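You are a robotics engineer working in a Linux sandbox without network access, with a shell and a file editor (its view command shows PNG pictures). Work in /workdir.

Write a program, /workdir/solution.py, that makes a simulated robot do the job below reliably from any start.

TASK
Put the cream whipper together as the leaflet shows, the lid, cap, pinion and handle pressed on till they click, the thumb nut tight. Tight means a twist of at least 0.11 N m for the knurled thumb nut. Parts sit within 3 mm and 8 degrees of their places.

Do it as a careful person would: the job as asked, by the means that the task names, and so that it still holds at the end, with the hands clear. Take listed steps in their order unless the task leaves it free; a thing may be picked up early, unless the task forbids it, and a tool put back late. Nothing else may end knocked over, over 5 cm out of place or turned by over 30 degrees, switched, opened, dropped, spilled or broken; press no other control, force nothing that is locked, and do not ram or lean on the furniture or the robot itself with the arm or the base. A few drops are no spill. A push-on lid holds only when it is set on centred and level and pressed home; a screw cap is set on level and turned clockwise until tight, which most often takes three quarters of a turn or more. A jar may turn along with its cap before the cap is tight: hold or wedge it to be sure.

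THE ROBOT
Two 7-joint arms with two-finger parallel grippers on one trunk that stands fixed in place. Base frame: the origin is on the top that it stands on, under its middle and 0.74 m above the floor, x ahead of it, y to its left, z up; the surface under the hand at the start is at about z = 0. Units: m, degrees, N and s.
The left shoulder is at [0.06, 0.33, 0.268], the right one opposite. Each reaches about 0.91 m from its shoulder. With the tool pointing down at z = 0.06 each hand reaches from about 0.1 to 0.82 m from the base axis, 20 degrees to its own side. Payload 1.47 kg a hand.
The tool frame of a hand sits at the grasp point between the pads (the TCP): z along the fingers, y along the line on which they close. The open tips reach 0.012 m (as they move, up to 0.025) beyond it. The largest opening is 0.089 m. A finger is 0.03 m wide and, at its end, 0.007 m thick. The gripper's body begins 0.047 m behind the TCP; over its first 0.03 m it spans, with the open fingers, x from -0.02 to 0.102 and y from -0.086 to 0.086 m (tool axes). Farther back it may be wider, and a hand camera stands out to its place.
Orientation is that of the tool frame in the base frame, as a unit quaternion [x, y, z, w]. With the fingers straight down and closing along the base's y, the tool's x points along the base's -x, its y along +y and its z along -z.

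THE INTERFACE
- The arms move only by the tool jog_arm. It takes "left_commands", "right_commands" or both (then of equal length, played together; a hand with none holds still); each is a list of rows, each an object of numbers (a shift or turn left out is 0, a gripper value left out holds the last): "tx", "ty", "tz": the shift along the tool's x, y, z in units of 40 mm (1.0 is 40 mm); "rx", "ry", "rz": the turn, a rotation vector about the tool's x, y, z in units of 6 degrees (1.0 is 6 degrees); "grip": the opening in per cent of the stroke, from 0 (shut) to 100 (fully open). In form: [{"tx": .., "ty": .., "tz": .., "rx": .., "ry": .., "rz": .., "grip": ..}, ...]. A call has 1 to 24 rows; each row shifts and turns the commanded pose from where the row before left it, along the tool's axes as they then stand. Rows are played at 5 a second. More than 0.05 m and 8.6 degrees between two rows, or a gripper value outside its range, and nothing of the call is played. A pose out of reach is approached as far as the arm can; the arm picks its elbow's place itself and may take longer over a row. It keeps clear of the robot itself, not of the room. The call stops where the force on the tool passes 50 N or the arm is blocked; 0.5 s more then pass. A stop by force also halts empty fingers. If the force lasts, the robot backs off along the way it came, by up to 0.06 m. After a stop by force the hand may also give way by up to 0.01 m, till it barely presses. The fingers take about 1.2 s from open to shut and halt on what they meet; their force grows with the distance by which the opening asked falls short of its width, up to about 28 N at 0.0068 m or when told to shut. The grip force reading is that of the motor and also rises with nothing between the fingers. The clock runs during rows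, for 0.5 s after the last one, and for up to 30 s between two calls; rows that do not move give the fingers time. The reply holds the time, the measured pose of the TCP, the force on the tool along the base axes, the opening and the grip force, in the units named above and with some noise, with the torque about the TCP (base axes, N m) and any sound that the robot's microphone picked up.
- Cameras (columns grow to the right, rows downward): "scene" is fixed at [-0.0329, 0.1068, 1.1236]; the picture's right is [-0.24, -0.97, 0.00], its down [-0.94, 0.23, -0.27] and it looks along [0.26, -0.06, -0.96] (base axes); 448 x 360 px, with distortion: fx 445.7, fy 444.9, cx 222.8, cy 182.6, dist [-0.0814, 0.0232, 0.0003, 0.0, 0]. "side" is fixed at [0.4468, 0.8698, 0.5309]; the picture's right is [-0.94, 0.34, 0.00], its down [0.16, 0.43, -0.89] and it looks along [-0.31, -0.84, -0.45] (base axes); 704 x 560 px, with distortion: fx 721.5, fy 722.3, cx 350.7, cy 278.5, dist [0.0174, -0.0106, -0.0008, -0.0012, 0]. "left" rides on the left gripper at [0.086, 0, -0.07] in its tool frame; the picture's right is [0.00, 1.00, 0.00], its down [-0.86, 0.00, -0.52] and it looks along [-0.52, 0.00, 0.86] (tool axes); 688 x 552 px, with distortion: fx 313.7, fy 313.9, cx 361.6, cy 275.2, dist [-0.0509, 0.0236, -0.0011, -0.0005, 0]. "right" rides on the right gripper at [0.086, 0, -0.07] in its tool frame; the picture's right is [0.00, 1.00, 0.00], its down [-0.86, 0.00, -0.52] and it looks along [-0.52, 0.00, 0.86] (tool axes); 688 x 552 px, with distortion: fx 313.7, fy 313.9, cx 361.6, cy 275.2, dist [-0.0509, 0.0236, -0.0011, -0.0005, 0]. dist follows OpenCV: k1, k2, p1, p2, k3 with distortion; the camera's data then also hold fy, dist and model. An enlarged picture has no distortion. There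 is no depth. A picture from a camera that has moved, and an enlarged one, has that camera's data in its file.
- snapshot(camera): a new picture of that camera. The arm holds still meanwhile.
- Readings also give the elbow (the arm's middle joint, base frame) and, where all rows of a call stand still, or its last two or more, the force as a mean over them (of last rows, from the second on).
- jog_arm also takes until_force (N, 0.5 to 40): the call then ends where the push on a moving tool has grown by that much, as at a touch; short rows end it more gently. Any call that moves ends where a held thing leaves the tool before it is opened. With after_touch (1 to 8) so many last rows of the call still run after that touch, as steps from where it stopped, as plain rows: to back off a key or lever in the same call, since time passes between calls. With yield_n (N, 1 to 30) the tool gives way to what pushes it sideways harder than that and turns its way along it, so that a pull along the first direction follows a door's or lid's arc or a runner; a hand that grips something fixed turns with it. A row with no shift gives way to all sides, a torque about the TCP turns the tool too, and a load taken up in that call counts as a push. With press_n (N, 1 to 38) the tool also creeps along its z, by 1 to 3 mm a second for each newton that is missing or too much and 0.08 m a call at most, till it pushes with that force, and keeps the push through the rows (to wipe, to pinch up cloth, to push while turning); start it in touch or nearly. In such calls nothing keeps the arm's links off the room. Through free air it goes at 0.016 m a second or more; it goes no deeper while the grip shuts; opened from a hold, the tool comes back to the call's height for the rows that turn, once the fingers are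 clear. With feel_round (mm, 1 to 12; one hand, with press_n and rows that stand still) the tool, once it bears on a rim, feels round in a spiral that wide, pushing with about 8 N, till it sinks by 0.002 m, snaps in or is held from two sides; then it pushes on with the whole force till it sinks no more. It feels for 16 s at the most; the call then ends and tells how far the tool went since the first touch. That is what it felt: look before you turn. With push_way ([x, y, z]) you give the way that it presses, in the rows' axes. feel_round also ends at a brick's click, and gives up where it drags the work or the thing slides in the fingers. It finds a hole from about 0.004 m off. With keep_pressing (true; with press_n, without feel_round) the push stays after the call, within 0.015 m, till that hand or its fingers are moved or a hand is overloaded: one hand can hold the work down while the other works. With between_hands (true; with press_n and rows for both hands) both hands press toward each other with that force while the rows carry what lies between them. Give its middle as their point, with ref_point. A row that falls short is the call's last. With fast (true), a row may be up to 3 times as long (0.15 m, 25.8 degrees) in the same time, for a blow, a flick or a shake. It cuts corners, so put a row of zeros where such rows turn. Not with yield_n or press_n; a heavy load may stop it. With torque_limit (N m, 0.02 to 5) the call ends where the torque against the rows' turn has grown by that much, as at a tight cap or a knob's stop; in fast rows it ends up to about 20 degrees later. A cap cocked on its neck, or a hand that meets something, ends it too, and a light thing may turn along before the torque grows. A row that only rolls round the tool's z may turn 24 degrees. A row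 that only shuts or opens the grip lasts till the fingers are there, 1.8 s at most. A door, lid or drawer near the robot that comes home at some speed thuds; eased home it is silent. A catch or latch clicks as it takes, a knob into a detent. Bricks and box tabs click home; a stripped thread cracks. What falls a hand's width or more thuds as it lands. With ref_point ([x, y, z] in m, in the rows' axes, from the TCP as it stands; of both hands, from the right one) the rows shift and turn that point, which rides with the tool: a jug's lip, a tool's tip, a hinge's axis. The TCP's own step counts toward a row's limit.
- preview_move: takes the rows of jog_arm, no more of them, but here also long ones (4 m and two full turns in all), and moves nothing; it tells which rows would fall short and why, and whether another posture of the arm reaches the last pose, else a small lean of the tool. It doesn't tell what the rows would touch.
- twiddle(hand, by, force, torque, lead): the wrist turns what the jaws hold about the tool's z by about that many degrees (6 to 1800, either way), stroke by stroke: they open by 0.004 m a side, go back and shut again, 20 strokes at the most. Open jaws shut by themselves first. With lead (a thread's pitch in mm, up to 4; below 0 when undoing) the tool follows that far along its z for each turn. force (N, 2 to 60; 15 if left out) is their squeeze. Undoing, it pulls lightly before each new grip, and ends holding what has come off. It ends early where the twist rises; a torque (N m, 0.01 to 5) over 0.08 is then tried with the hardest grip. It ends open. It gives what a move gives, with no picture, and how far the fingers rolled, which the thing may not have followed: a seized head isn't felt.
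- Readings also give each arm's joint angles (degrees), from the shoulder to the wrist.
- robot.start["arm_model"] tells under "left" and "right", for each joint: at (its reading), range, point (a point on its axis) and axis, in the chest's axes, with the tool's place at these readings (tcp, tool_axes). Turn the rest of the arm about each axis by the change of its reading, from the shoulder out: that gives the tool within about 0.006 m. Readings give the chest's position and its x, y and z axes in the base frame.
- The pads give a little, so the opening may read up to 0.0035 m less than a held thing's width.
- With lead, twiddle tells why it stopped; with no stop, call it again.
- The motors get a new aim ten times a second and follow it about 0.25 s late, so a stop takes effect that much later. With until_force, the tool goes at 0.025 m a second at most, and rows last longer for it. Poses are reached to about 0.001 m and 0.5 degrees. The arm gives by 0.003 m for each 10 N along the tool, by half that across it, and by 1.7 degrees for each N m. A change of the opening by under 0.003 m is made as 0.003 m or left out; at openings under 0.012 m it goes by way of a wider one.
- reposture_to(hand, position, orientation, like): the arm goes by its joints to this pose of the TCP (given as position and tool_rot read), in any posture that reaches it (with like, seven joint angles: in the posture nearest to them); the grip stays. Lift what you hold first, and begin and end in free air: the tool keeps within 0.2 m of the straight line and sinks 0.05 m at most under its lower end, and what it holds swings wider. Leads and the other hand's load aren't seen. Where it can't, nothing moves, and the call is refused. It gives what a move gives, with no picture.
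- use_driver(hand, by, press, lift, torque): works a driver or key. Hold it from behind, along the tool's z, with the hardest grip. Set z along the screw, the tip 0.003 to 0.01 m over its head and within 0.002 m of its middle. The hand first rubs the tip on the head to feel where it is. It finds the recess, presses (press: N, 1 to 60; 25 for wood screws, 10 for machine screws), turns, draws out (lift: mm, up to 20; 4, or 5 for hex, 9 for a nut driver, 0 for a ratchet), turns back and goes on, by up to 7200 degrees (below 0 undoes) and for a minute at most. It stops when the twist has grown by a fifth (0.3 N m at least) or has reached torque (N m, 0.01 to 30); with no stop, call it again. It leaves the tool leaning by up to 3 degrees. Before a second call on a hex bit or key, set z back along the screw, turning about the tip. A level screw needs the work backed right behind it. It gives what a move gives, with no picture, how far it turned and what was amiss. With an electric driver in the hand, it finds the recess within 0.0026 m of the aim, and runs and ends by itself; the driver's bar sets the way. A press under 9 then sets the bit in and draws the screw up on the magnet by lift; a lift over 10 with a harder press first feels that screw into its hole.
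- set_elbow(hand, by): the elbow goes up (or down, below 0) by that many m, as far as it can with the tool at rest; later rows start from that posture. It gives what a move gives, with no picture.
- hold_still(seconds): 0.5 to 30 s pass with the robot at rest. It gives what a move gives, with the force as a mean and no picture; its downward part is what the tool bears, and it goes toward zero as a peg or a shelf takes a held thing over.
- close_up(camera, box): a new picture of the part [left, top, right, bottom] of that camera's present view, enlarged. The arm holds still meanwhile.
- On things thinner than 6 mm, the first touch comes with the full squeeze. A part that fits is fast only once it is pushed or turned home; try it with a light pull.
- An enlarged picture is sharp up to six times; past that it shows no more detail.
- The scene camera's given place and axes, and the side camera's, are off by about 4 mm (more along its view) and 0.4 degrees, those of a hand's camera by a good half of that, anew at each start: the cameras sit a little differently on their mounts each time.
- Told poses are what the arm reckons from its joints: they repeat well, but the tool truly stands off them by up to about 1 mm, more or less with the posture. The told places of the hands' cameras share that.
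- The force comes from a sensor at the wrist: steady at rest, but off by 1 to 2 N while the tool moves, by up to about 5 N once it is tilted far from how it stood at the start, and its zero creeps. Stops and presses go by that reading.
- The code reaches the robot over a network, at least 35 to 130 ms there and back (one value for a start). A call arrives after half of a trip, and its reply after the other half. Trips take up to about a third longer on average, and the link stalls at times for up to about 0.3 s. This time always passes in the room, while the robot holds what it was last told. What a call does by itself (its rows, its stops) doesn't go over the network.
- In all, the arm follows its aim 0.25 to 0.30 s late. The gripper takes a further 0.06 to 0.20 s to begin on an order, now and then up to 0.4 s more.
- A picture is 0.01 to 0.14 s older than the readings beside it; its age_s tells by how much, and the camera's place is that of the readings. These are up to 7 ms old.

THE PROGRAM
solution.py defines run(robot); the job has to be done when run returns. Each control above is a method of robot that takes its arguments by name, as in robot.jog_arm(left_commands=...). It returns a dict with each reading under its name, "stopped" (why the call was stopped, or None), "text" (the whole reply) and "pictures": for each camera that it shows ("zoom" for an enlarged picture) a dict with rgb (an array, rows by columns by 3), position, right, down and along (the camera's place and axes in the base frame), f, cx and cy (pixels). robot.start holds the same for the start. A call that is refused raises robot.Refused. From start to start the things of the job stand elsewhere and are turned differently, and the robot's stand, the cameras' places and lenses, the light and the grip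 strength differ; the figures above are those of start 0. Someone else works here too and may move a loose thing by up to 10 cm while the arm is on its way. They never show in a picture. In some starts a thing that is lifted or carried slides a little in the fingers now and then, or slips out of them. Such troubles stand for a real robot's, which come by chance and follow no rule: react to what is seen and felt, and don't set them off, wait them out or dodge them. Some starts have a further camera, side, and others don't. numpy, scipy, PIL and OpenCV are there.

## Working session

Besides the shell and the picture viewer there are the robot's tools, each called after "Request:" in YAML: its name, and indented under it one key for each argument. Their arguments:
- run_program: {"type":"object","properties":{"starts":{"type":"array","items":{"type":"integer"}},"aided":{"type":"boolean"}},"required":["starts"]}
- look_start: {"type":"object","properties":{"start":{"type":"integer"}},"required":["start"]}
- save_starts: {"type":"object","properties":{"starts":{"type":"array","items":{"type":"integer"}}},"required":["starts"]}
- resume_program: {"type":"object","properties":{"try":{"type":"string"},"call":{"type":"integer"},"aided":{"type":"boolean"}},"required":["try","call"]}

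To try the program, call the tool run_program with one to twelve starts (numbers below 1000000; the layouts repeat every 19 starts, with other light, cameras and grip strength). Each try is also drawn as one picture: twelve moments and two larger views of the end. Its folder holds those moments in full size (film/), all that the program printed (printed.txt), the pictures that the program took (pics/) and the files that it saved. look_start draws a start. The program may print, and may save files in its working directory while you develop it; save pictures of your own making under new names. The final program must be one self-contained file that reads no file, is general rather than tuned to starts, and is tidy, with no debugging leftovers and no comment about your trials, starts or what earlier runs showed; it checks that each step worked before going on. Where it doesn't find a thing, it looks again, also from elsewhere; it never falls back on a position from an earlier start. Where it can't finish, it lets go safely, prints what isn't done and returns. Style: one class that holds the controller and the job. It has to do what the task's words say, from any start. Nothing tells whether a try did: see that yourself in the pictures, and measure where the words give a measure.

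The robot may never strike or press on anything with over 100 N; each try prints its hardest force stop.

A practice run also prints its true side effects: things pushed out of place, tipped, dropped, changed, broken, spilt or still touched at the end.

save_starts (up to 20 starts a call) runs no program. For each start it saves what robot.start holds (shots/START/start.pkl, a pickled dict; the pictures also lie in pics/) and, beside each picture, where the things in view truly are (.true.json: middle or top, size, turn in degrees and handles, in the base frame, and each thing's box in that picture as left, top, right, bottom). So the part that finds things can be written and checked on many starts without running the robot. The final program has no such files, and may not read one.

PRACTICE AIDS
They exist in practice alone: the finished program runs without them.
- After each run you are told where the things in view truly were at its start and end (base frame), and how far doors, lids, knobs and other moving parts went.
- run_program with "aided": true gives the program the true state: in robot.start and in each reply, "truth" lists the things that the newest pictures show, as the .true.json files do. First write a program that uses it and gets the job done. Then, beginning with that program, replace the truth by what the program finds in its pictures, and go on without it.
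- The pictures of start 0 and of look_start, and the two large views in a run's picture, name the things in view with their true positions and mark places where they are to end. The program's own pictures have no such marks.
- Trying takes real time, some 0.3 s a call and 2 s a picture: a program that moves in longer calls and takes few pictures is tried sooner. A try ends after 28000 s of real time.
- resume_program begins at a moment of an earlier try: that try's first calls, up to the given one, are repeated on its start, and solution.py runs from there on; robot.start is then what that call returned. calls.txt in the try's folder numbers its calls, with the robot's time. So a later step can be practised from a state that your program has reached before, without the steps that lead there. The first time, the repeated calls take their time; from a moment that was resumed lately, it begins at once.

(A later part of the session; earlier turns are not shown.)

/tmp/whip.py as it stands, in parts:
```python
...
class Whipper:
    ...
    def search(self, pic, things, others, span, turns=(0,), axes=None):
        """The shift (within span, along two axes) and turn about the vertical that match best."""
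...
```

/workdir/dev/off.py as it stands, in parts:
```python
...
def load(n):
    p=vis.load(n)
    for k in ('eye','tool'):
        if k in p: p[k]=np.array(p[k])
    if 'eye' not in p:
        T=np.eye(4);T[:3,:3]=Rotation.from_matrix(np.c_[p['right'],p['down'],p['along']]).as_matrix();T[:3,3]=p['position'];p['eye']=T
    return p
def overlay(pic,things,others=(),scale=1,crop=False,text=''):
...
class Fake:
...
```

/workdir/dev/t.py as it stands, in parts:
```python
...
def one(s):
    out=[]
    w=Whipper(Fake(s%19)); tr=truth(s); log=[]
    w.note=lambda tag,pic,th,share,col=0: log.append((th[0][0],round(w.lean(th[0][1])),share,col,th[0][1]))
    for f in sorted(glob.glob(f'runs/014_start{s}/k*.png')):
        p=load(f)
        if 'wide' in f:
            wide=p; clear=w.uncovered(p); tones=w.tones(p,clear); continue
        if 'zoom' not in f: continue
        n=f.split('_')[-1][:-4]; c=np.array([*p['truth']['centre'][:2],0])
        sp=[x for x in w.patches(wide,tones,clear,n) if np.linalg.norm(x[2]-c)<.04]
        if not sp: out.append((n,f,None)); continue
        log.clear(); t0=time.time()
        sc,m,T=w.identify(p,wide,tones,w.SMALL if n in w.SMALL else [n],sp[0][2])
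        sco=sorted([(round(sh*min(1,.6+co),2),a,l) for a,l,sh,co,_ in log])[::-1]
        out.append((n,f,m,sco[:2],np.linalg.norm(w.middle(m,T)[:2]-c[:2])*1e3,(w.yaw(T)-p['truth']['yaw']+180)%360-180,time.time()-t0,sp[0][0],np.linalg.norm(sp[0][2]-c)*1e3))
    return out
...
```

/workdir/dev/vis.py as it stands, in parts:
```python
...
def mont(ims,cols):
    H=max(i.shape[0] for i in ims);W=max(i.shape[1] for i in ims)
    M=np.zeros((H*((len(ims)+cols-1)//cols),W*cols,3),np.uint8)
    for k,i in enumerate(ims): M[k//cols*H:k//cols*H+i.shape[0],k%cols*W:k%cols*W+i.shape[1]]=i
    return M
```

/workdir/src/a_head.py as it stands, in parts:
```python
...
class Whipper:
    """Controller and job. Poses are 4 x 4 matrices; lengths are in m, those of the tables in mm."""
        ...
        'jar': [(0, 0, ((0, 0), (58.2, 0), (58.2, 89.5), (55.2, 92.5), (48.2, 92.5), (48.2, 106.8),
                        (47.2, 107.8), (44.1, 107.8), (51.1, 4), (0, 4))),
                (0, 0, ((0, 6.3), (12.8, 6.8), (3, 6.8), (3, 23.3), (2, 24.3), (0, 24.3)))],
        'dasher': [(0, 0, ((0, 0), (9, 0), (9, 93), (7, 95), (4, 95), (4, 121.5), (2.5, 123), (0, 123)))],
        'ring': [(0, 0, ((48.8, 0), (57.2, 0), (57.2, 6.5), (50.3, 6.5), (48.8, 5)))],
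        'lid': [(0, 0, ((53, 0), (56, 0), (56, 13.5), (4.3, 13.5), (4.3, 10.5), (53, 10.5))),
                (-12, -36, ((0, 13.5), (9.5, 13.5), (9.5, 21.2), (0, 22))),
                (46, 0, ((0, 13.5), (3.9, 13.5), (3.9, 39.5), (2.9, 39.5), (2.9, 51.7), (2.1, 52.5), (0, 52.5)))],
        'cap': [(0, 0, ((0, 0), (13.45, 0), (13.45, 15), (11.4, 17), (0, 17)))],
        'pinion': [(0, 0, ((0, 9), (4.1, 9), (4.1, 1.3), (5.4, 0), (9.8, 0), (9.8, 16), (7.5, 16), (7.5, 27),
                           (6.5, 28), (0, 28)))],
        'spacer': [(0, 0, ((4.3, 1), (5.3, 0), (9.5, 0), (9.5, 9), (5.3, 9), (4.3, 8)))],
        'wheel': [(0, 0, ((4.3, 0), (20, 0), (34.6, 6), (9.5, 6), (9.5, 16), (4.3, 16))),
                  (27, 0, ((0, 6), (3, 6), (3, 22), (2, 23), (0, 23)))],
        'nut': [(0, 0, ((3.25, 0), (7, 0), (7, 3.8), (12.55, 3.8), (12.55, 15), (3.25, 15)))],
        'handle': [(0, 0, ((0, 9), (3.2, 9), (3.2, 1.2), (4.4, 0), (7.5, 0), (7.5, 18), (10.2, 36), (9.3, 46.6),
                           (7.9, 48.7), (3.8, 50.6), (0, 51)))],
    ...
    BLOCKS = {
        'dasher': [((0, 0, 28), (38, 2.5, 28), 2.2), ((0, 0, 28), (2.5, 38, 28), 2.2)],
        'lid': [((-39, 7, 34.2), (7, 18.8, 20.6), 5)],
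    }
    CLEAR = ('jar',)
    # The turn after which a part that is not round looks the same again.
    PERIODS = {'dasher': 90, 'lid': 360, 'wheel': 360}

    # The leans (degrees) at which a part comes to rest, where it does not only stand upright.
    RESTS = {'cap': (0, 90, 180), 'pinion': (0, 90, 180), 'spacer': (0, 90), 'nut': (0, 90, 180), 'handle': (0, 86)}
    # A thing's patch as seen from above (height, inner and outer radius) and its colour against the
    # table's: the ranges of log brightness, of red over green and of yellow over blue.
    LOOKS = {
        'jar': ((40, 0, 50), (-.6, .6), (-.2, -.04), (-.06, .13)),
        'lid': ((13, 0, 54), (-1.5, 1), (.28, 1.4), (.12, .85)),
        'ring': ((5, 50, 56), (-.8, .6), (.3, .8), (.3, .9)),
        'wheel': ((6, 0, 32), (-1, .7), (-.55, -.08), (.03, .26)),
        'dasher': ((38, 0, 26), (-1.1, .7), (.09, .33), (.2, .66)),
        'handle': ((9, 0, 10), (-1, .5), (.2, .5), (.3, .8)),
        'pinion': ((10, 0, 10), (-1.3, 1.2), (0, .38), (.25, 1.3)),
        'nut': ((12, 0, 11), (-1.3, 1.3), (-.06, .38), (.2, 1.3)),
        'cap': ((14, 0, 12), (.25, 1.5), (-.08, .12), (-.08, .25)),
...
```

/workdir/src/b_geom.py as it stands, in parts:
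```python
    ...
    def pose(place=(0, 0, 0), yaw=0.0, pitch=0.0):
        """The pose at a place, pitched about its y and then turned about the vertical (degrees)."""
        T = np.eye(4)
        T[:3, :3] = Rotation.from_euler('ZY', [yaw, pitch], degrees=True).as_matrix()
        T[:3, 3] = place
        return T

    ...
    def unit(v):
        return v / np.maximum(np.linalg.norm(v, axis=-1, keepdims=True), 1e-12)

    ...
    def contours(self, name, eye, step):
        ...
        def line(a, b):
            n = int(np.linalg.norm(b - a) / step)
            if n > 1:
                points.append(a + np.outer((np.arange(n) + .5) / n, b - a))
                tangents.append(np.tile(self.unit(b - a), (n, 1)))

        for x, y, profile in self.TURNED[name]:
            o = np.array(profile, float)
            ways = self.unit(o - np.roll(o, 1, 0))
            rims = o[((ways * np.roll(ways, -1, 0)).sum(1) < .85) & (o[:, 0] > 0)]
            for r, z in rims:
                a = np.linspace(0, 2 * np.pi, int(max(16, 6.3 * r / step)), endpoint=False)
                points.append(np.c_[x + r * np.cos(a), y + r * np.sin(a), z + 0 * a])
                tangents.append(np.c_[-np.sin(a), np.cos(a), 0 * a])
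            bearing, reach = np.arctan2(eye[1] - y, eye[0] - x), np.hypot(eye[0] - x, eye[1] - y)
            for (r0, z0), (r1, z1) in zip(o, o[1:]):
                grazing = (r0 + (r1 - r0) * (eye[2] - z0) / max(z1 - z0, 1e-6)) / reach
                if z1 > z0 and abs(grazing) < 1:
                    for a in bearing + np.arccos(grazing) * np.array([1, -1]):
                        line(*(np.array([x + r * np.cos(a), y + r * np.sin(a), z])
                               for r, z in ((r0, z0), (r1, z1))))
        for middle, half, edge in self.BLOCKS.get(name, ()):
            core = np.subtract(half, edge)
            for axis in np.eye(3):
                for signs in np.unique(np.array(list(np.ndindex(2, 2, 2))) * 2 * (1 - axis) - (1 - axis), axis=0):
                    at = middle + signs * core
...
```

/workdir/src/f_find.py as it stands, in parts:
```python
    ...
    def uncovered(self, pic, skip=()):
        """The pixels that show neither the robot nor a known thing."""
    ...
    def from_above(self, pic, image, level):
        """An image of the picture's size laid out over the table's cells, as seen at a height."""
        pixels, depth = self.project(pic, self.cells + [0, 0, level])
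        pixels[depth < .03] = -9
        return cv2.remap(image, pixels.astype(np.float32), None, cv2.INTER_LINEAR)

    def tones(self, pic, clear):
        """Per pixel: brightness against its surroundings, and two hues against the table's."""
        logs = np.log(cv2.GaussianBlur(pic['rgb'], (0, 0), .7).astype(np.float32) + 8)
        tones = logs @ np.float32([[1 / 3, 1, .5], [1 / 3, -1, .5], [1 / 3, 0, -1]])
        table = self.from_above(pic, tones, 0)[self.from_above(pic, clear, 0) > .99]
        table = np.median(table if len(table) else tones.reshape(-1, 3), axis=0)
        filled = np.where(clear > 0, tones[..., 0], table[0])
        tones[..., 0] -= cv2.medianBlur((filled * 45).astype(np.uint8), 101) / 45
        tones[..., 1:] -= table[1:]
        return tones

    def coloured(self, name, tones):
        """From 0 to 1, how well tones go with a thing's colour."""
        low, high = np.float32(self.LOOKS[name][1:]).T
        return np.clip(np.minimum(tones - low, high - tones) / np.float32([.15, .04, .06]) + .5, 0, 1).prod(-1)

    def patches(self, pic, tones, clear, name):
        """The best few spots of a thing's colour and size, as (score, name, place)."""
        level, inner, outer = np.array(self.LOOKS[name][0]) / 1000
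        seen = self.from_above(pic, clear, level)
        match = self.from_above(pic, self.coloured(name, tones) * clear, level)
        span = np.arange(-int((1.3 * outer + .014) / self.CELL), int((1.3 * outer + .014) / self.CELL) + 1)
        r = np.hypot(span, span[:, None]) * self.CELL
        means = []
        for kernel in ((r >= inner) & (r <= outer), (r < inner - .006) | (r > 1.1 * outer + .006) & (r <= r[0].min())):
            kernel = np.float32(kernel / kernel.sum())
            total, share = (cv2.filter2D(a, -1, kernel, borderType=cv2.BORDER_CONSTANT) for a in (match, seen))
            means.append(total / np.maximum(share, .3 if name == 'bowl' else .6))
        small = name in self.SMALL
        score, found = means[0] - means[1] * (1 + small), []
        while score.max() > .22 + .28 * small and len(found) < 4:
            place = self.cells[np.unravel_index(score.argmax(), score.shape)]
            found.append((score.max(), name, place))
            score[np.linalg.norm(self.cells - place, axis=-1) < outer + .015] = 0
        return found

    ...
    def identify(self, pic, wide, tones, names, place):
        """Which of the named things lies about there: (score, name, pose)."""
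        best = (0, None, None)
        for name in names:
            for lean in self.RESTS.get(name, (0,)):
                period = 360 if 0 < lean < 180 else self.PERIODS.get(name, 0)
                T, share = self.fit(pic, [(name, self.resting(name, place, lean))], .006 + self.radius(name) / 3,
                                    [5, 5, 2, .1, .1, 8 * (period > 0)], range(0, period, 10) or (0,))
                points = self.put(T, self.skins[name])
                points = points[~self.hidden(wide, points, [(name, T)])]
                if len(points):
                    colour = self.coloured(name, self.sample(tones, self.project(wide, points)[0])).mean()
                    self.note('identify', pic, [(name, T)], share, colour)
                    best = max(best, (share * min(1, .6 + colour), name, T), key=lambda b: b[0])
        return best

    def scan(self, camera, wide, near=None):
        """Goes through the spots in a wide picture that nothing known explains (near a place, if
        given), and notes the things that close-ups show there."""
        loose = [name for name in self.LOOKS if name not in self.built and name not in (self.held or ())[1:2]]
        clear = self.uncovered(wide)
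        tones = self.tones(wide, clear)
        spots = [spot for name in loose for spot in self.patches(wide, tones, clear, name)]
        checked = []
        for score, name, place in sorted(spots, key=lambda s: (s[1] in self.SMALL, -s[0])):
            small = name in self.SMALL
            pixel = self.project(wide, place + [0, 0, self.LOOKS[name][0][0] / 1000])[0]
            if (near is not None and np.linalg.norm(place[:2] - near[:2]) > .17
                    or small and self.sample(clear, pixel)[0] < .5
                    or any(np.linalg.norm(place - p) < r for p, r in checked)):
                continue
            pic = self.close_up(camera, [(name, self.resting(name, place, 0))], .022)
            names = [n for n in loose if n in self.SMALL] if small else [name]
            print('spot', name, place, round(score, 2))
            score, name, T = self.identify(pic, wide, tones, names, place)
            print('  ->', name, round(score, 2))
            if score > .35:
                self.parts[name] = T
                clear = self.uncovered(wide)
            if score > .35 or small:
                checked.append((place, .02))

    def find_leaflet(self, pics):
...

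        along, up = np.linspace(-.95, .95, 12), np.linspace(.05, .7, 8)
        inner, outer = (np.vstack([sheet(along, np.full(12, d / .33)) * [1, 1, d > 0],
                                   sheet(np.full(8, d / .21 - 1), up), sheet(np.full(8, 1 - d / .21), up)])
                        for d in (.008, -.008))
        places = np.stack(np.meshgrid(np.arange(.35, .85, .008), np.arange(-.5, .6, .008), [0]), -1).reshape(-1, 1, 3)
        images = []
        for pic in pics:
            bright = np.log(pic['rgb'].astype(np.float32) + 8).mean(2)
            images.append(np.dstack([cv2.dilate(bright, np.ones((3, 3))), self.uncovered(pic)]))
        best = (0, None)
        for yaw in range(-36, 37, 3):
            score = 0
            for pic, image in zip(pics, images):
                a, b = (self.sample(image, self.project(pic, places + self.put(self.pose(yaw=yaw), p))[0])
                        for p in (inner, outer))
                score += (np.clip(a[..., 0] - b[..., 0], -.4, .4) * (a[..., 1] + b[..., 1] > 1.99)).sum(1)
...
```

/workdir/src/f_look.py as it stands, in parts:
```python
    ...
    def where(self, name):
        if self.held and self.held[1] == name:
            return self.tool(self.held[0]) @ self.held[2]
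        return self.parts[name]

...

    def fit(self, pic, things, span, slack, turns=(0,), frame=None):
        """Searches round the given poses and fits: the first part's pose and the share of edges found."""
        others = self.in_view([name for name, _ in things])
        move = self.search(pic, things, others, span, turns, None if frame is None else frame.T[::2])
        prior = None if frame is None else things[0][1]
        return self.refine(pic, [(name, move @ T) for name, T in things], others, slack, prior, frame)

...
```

```bash
cd /workdir && python3 - <<'EOF'
s=open('src/b_geom.py').read()
a=s.index("            ways = self.unit(o - np.roll(o, 1, 0))"); b=s.index("            for (r0, z0), (r1, z1) in zip(o, o[1:]):")
s=s[:a]+'''            ways = self.unit(o - np.roll(o, 1, 0))
            for (r, z), before, after in zip(o, ways, np.roll(ways, -1, 0)):
                a = np.linspace(0, 2 * np.pi, int(max(16, 6.3 * r / step)), endpoint=False)
                out = (eye[0] - x) * np.cos(a) + (eye[1] - y) * np.sin(a) - r
                facing = [out * dz - (eye[2] - z) * dr > 0 for dr, dz in (before, after)]
                a = a[((before @ after < .85) | (facing[0] != facing[1])) & (r > 0)]
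                points.append(np.c_[x + r * np.cos(a), y + r * np.sin(a), z + 0 * a])
                tangents.append(np.c_[-np.sin(a), np.cos(a), 0 * a])
            bearing, reach = np.arctan2(eye[1] - y, eye[0] - x), np.hypot(eye[0] - x, eye[1] - y)
'''+s[b:]
open('src/b_geom.py','w').write(s)
s=open('src/a_head.py').read()
s=s.replace("'cap': [(0, 0, ((0, 0), (13.45, 0),","'cap': [(0, 0, ((0, 9), (9.7, 9), (9.7, 1.2), (11, 0), (13.45, 0),")
s=s.replace("""    # The leans (degrees) at which a part comes to rest, where it does not only stand upright.
    RESTS = {'cap': (0, 90, 180), 'pinion': (0, 90, 180), 'spacer': (0, 90), 'nut': (0, 90, 180), 'handle': (0, 86)}""","""    # The leans (degrees) at which a part comes to rest, the likeliest first, if it doesn't just stand.
    RESTS = {'cap': (0, 90, 180), 'pinion': (90, 0, 180), 'spacer': (0, 90), 'nut': (0, 90, 180), 'handle': (86, 0)}""")
open('src/a_head.py','w').write(s)
s=open('src/f_find.py').read()
s=s.replace("for lean in self.RESTS.get(name, (0,)):","for unusual, lean in enumerate(self.RESTS.get(name, (0,))):")
s=s.replace("(share * min(1, .6 + colour), name, T)","(share * min(1, .6 + colour) * (.85 if unusual else 1), name, T)")
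open('src/f_find.py','w').write(s)
EOF
cat > dev/t2.py <<'EOF'
from off import *
ims=[]
for s in range(19,29):
    w=Whipper(Fake(s%19)); log=[]
    w.note=lambda tag,pic,th,share,col=0: None
    for f in sorted(glob.glob(f'runs/014_start{s}/k*.png')):
        if 'wide' in f: wide=load(f); clear=w.uncovered(wide); tones=w.tones(wide,clear); continue
        if 'zoom_pinion' not in f and 'zoom_jar' not in f: continue
        p=load(f); n=f.split('_')[-1][:-4]; c=np.array([*p['truth']['centre'][:2],0])
        sp=[x for x in w.patches(wide,tones,clear,n) if np.linalg.norm(x[2]-c)<.04]
        if n=='jar' and sp: continue
        sc,m,T=w.identify(p,wide,tones,[n],sp[0][2] if sp else c)
        if T is None: T=w.pose(c)
        im=overlay(p,[(n,T)],scale=.5 if n=='jar' else 1,text='')
        if n=='pinion': im=im[137:411,172:516].copy()
        cv2.putText(im,'%s %.2f %s'%(f[14:22],sc,len(sp)),(3,14),0,.45,(0,255,255),1)
        ims.append(im)
cv2.imwrite('v/a.png',vis.mont(ims,5))
EOF
python3 dev/t2.py
```

```text
(no output)
```

View /workdir/v/a.png

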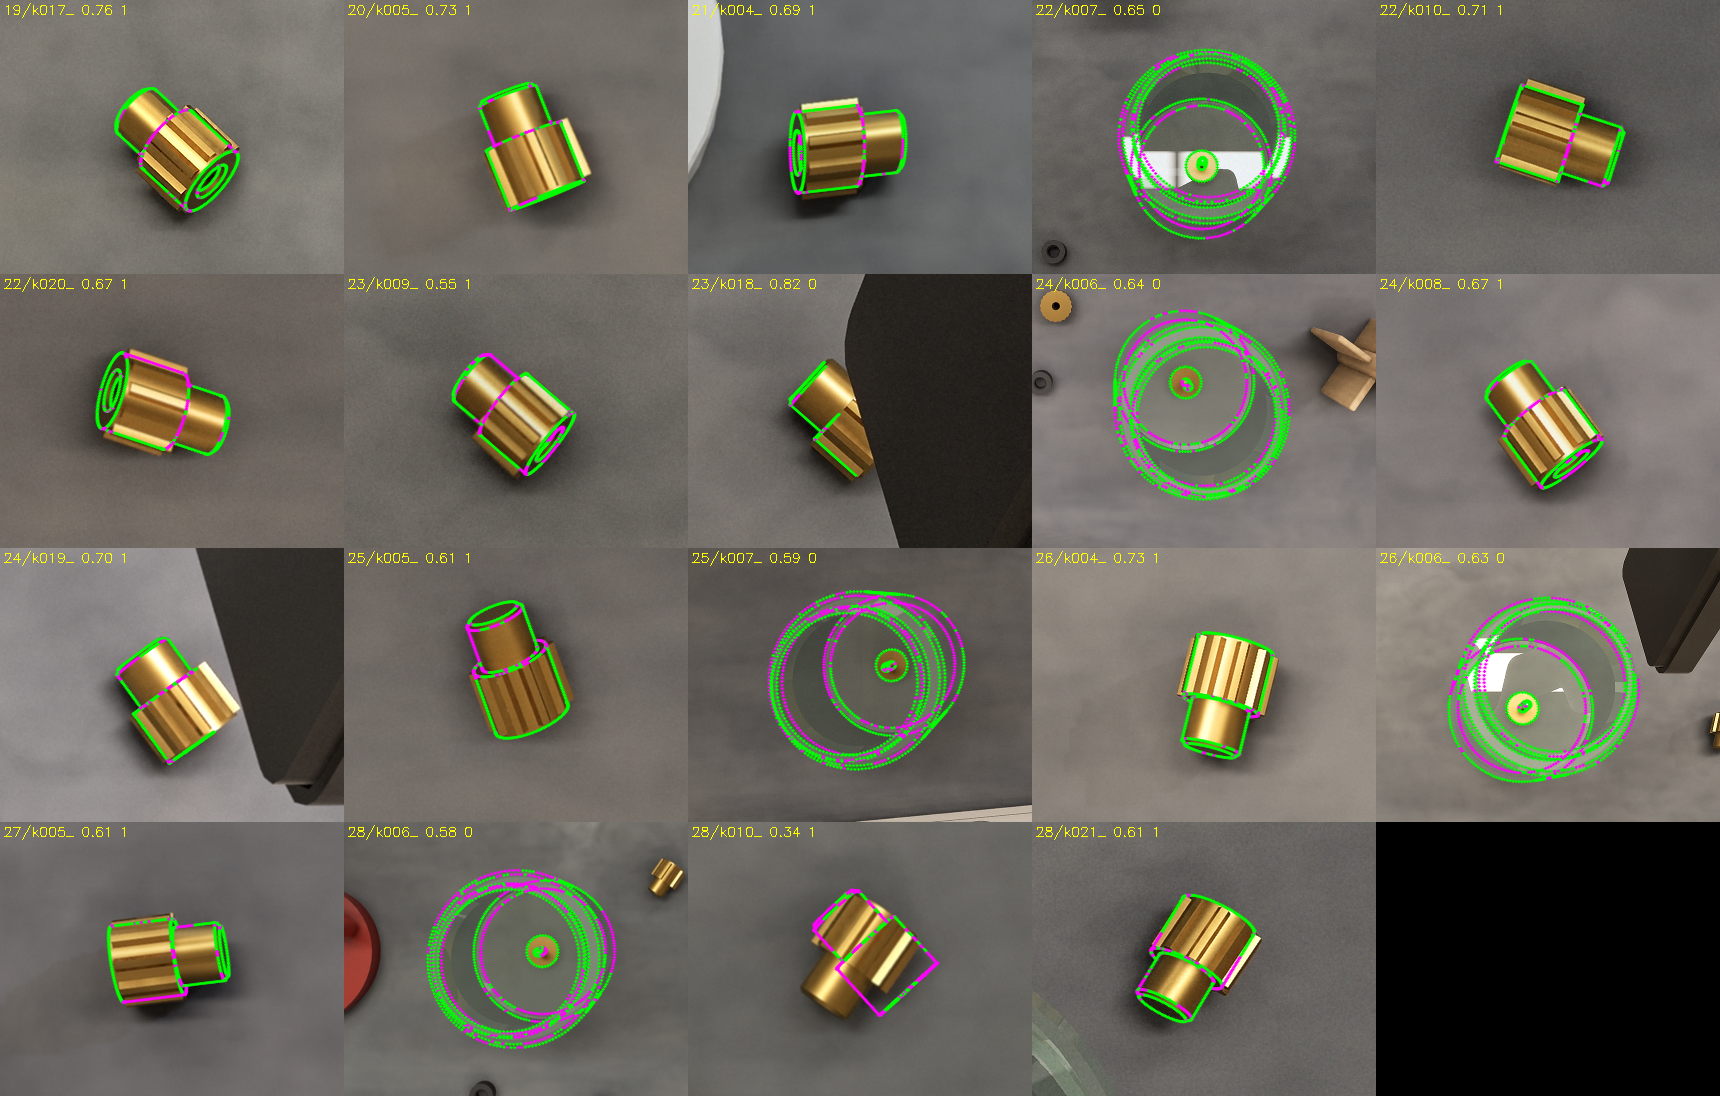

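```bash
cd /workdir && python3 - <<'EOF'
s=open('src/f_look.py').read()
s=s.replace("def fit(self, pic, things, span, slack, turns=(0,), frame=None):","def fit(self, pic, things, span, slack, turns=(0,), frame=None, guide=None):")
s=s.replace("move = self.search(pic, things,","move = self.search(guide or pic, things,")
s=s.replace('''"""Searches round the given poses and fits: the first part's pose and the share of edges found."""''','''"""Searches round the given poses (in the guide picture, if there is one) and fits the edges.
        Gives the first part's pose and the share of the edges that was found."""''')
open('src/f_look.py','w').write(s)
s=open('src/f_find.py').read()
a=s.index("    def tones(self"); b=s.index("    def coloured(self")
s=s[:a]+'''    def tones(self, pic):
        """Per pixel: log brightness, red over green and yellow over blue."""
        logs = np.log(cv2.GaussianBlur(pic['rgb'], (0, 0), .7).astype(np.float32) + 8)
        return logs @ np.float32([[1 / 3, 1, .5], [1 / 3, -1, .5], [1 / 3, 0, -1]])

    def against_table(self, pic, clear):
        """The tones of a wide picture less those of the table, whose brightness varies."""
        tones = self.tones(pic)
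        table = self.from_above(pic, tones, 0)[self.from_above(pic, clear, 0) > .99]
        table = np.median(table if len(table) else tones.reshape(-1, 3), axis=0)
        filled = np.where(clear > 0, tones[..., 0], table[0])
        tones[..., 0] -= cv2.medianBlur((filled * 45).astype(np.uint8), 101) / 45
        tones[..., 1:] -= table[1:]
        return tones

'''+s[b:]
s=s.replace("self.tones(wide, clear)","self.against_table(wide, clear)")
s=s.replace("""            for unusual, lean in enumerate(self.RESTS.get(name, (0,))):
""","""            guide = None
            if name in ('pinion', 'handle'):
                own = self.tones(pic)
                mask = self.coloured(name, own - np.median(own[::8, ::8], axis=(0, 1)))
                guide = {key: value for key, value in pic.items() if isinstance(key, str)}
                guide['rgb'] = np.dstack([60 + 60 * mask] * 3)
            for unusual, lean in enumerate(self.RESTS.get(name, (0,))):
""")
s=s.replace("range(0, period, 10) or (0,))","range(0, period, 10) or (0,), guide=guide)")
s=s.replace("""        checked = []
""","""        if 'jar' not in self.parts:
            spots += [(0, 'jar', place) for _, name, place in spots if name == 'nut']
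        checked = []
""")
s=s.replace("while score.max() > .22 + .28 * small","while score.max() > .2 + .3 * small")
s=s.replace("bright = np.log(pic['rgb'].astype(np.float32) + 8).mean(2)","bright = self.tones(pic)[..., 0]")
open('src/f_find.py','w').write(s)
s=open('src/a_head.py').read()
s=s.replace("(-.2, -.04), (-.06, .13)","(-.2, -.028), (-.06, .13)")
open('src/a_head.py','w').write(s)
EOF
sed -i 's/w.tones(p,clear)/w.against_table(p,clear)/; s/Pool(8)/Pool(2)/' dev/t.py; sed -i "s/for a,l,sh,co,_ in log\])\[::-1\]/for a,l,sh,co,_ in log if sh*min(1,.6+co)*(1 if l==w.RESTS.get(a,(0,))[0] else .85)>=0])[::-1]/; s/round(sh\*min(1,.6+co),2)/round(float(sh*min(1,.6+co)*(1 if l==w.RESTS.get(a,(0,))[0] else .85)),2)/" dev/t.py; cp dev/t.py dev/t_ident.py; export OMP_NUM_THREADS=1 OPENBLAS_NUM_THREADS=1; time python3 dev/t.py | cut -c1-260
```

```text
jar 14 nospot ['22/k007_', '26/k006_'] scores [0.16 0.55 0.56 0.57 0.58 0.59 0.59 0.59 0.59 0.6  0.61 0.64] err 5.0 spoterr 30.0 t 0.2
lid 17 nospot [] scores [0.65 0.79 0.81 0.82 0.82 0.84 0.84 0.86 0.86 0.86 0.87 0.88 0.88 0.89 0.89 0.89 0.9 ] err 4.1 spoterr 7.0 t 0.6
   BAD ('lid', 'runs/014_start28/k014_zoom_lid.png', 'lid', [(0.65, 'lid', 0)], np.float64(2.124933423986883), np.float64(-4.160065860681243), 0.647592306137085, np.float32(0.9546788), np.float64(3.6055512754645083))
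ring 10 nospot [] scores [0.89 0.91 0.92 0.93 0.93 0.93 0.94 0.94 0.95 0.96] err 5.2 spoterr 6.0 t 0.1
wheel 14 nospot [] scores [0.52 0.6  0.61 0.62 0.62 0.62 0.63 0.63 0.63 0.63 0.64 0.64 0.64 0.64] err 3.3 spoterr 6.0 t 0.3
dasher 14 nospot ['23/k003_'] scores [0.72 0.85 0.85 0.86 0.86 0.86 0.87 0.87 0.87 0.88 0.88 0.89 0.89] err 5.2 spoterr 14.0 t 0.2
handle 11 nospot [] scores [0.89 0.89 0.9  0.92 0.93 0.93 0.93 0.95 0.95 0.95 0.95] err 5.2 spoterr 12.0 t 1.7
    second [(0.34, 'pinion', 90), (0.38, 'nut', 0), (0.38, 'nut', 90), (0.4, 'nut', 0)]
pinion 14 nospot ['23/k018_'] scores [0.4  0.5  0.53 0.56 0.6  0.61 0.63 0.67 0.69 0.7  0.73 0.73 0.76] err 4.3 spoterr 5.0 t 1.6
    second [(0.41, 'nut', 90), (0.41, 'nut', 90), (0.41, 'nut', 90), (0.42, 'handle', 86)]
   BAD ('pinion', 'runs/014_start25/k005_zoom_pinion.png', 'nut', [(0.4, 'nut', 90), (0.34, 'pinion', 90)], np.float64(4.219359008185251), np.float64(-101.97714835199622), 1.4963319301605225, np.float32(0.99270797), np.float64(1.4142135623741168))
nut 16 nospot ['23/k010_', '23/k019_', '26/k013_'] scores [0.77 0.77 0.77 0.77 0.77 0.78 0.78 0.78 0.79 0.79 0.82 0.82 0.87] err 3.5 spoterr 5.0 t 1.6
    second [(0.42, 'nut', 180), (0.44, 'nut', 180), (0.44, 'nut', 180), (0.48, 'nut', 180)]
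cap 15 nospot [] scores [0.68 0.69 0.72 0.73 0.76 0.77 0.77 0.78 0.78 0.79 0.8  0.81 0.82 0.83 0.83] err 5.3 spoterr 7.0 t 1.6
    second [(0.45, 'cap', 180), (0.46, 'cap', 180), (0.49, 'cap', 180), (0.5, 'cap', 180)]
spacer 17 nospot [] scores [0.71 0.76 0.76 0.79 0.8  0.81 0.83 0.84 0.84 0.84 0.84 0.85 0.85 0.88 0.88 0.89 0.91] err 5.0 spoterr 6.0 t 1.6
    second [(0.26, 'spacer', 90), (0.26, 'spacer', 90), (0.28, 'spacer', 90), (0.28, 'spacer', 90)]
real	1m29.731s
user	2m26.631s
sys	0m2.211s
```

```bash
cd /workdir && ls && wc -l src/*.py dev/*.py && cat dev/mk.sh && cat src/a_head.py src/a_init.py
```

```text
__pycache__
dev
pics
runs
shots
solution.py
src
start0
tab.py
v
   94 src/a_head.py
   24 src/a_init.py
  116 src/b_geom.py
  157 src/c_fit.py
  184 src/d_plan.py
  142 src/e_move.py
  154 src/f_find.py
   86 src/f_look.py
   64 src/g_handle.py
   98 dev/ba.py
   66 dev/base.py
   16 dev/e1.py
   15 dev/e10.py
   16 dev/e2.py
   16 dev/e3.py
   36 dev/e4.py
   26 dev/e5.py
   45 dev/e6.py
   20 dev/e7.py
   31 dev/e8.py
   20 dev/e9.py
   14 dev/mont.py
   51 dev/off.py
   29 dev/t.py
   18 dev/t2.py
   29 dev/t_ident.py
   44 dev/tail.py
   38 dev/vis.py
 1649 total
#!/bin/bash
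# mk.sh experiment.py : solution.py = class + dev tail + experiment
cd /workdir; cat src/*.py dev/tail.py $1 > solution.py; python3 -m py_compile solution.py
"""Assembles the cream whipper with two arms, guided by the hand cameras and the wrist force."""
import functools
import heapq
import itertools

import cv2
import numpy as np
from scipy.spatial.transform import Rotation


class Whipper:
    """Controller and job. Poses are 4 x 4 matrices; lengths are in m, those of the tables in mm."""

    class Setback(Exception):
        """A step did not work out."""

    # Shapes, each in its own frame with z up from its foot.
    # Turned pieces are (x, y, closed profile of (radius, z)).
    TURNED = {
        'jar': [(0, 0, ((0, 0), (58.2, 0), (58.2, 89.5), (55.2, 92.5), (48.2, 92.5), (48.2, 106.8),
                        (47.2, 107.8), (44.1, 107.8), (51.1, 4), (0, 4))),
                (0, 0, ((0, 6.3), (12.8, 6.8), (3, 6.8), (3, 23.3), (2, 24.3), (0, 24.3)))],
        'dasher': [(0, 0, ((0, 0), (9, 0), (9, 93), (7, 95), (4, 95), (4, 121.5), (2.5, 123), (0, 123)))],
        'ring': [(0, 0, ((48.8, 0), (57.2, 0), (57.2, 6.5), (50.3, 6.5), (48.8, 5)))],
        'lid': [(0, 0, ((53, 0), (56, 0), (56, 13.5), (4.3, 13.5), (4.3, 10.5), (53, 10.5))),
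                (-12, -36, ((0, 13.5), (9.5, 13.5), (9.5, 21.2), (0, 22))),
                (46, 0, ((0, 13.5), (3.9, 13.5), (3.9, 39.5), (2.9, 39.5), (2.9, 51.7), (2.1, 52.5), (0, 52.5)))],
        'cap': [(0, 0, ((0, 9), (9.7, 9), (9.7, 1.2), (11, 0), (13.45, 0), (13.45, 15), (11.4, 17), (0, 17)))],
        'pinion': [(0, 0, ((0, 9), (4.1, 9), (4.1, 1.3), (5.4, 0), (9.8, 0), (9.8, 16), (7.5, 16), (7.5, 27),
                           (6.5, 28), (0, 28)))],
        'spacer': [(0, 0, ((4.3, 1), (5.3, 0), (9.5, 0), (9.5, 9), (5.3, 9), (4.3, 8)))],
        'wheel': [(0, 0, ((4.3, 0), (20, 0), (34.6, 6), (9.5, 6), (9.5, 16), (4.3, 16))),
                  (27, 0, ((0, 6), (3, 6), (3, 22), (2, 23), (0, 23)))],
        'nut': [(0, 0, ((3.25, 0), (7, 0), (7, 3.8), (12.55, 3.8), (12.55, 15), (3.25, 15)))],
        'handle': [(0, 0, ((0, 9), (3.2, 9), (3.2, 1.2), (4.4, 0), (7.5, 0), (7.5, 18), (10.2, 36), (9.3, 46.6),
                           (7.9, 48.7), (3.8, 50.6), (0, 51)))],
        'bowl': [(0, 0, ((0, 0), (70, 0), (116, 79), (110, 79), (0, 60)))],
    }
    # Blocks are (middle, half sizes, radius of their edges).
    BLOCKS = {
        'dasher': [((0, 0, 28), (38, 2.5, 28), 2.2), ((0, 0, 28), (2.5, 38, 28), 2.2)],
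        'lid': [((-39, 7, 34.2), (7, 18.8, 20.6), 5)],
    }
    CLEAR = ('jar',)
    # The turn after which a part that is not round looks the same again.
    PERIODS = {'dasher': 90, 'lid': 360, 'wheel': 360}

    # The leans (degrees) at which a part comes to rest, the likeliest first, if it doesn't just stand.
    RESTS = {'cap': (0, 90, 180), 'pinion': (90, 0, 180), 'spacer': (0, 90), 'nut': (0, 90, 180), 'handle': (86, 0)}
    # A thing's patch as seen from above (height, inner and outer radius) and its colour against the
    # table's: the ranges of log brightness, of red over green and of yellow over blue.
    LOOKS = {
        'jar': ((40, 0, 50), (-.6, .6), (-.2, -.028), (-.06, .13)),
        'lid': ((13, 0, 54), (-1.5, 1), (.28, 1.4), (.12, .85)),
        'ring': ((5, 50, 56), (-.8, .6), (.3, .8), (.3, .9)),
        'wheel': ((6, 0, 32), (-1, .7), (-.55, -.08), (.03, .26)),
        'dasher': ((38, 0, 26), (-1.1, .7), (.09, .33), (.2, .66)),
        'handle': ((9, 0, 10), (-1, .5), (.2, .5), (.3, .8)),
        'pinion': ((10, 0, 10), (-1.3, 1.2), (0, .38), (.25, 1.3)),
        'nut': ((12, 0, 11), (-1.3, 1.3), (-.06, .38), (.2, 1.3)),
        'cap': ((14, 0, 12), (.25, 1.5), (-.08, .12), (-.08, .25)),
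        'spacer': ((6, 0, 8), (-3, -.2), (-.1, .12), (-.1, .14)),
        'bowl': ((70, 0, 100), (-.6, 1), (-.03, .16), (.16, .7)),
    }
    SMALL = ('handle', 'pinion', 'nut', 'cap', 'spacer')

    # The leaflet's steps: what a part goes on, where its foot ends there, and how far it slides on.
    STEPS = {
        'dasher': ('jar', (0, 0, 6.8), 17.5),
        'ring': ('jar', (0, 0, 92.5), 15.3),
        'lid': ('jar', (0, 0, 98.5), 21),
        'cap': ('lid', (-12, -36, 13.5), 9),
        'pinion': ('lid', (0, 0, 14), 17.5),
        'spacer': ('lid', (46, 0, 13.5), 39),
        'wheel': ('lid', (46, 0, 22.5), 30),
        'nut': ('lid', (46, 0, 39.5), 13),
        'handle': ('wheel', (27, 0, 6.5), 16.5),
    }
    # Where the fingertips hold an upright part, and its width there.
    GRIPS = {
        'dasher': ((0, 0, 74), 18),
        'ring': ((53, 0, 2), 8.4),
        'lid': ((-39, 7, 27), 14),
        'cap': ((0, 0, 5), 27),
        'pinion': ((0, 0, 4), 19.6),
        'spacer': ((0, 0, 2), 19),
        'wheel': ((0, 0, 8), 19),
        'nut': ((0, 0, 7), 25),
        'handle': ((0, 0, 28), 20),
    }

    HANDS = ('left', 'right')
    STROKE = .089
    CELL = .002

    HANDS = ('left', 'right')
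    STROKE = .089

    def __init__(self, robot):
        self.robot = robot
        self.state = dict(robot.start)
        self.arms, self.lenses, self.mounts, self.corrections, self.aims = {}, {}, {}, {}, {}
        for hand in self.HANDS:
            arm = {key: np.array(value, float) for key, value in robot.start['arm_model'][hand].items()}
            arm['point'] += robot.start['chest position']
            arm['tool'] = self.pose(robot.start[hand + '_position'])
            arm['tool'][:3, :3] = Rotation.from_matrix(arm['tool_axes'].T).as_matrix()
            pic = robot.start['pictures'][hand]
            self.arms[hand], self.aims[hand] = arm, arm['tool']
            self.lenses[hand] = {key: pic[key] for key in ('f', 'fy', 'cx', 'cy', 'dist', 'rgb')}
            self.mounts[hand] = np.linalg.inv(arm['tool']) @ self.camera_pose(pic)
            self.corrections[hand] = np.eye(4)
        self.parts = {}      # name: pose of each part that stands by itself or is built in
        self.built = []
        self.held = None     # (hand, name, pose in the tool frame)
        self.scenery = {}    # name: points that the hands keep clear of
        self.skins = {name: self.skin(name) for name in self.TURNED}
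        self.cells = np.stack(np.meshgrid(np.arange(-.1, .75, self.CELL), np.arange(-.64, .68, self.CELL), [0]), -1)[:, :, 0]
```

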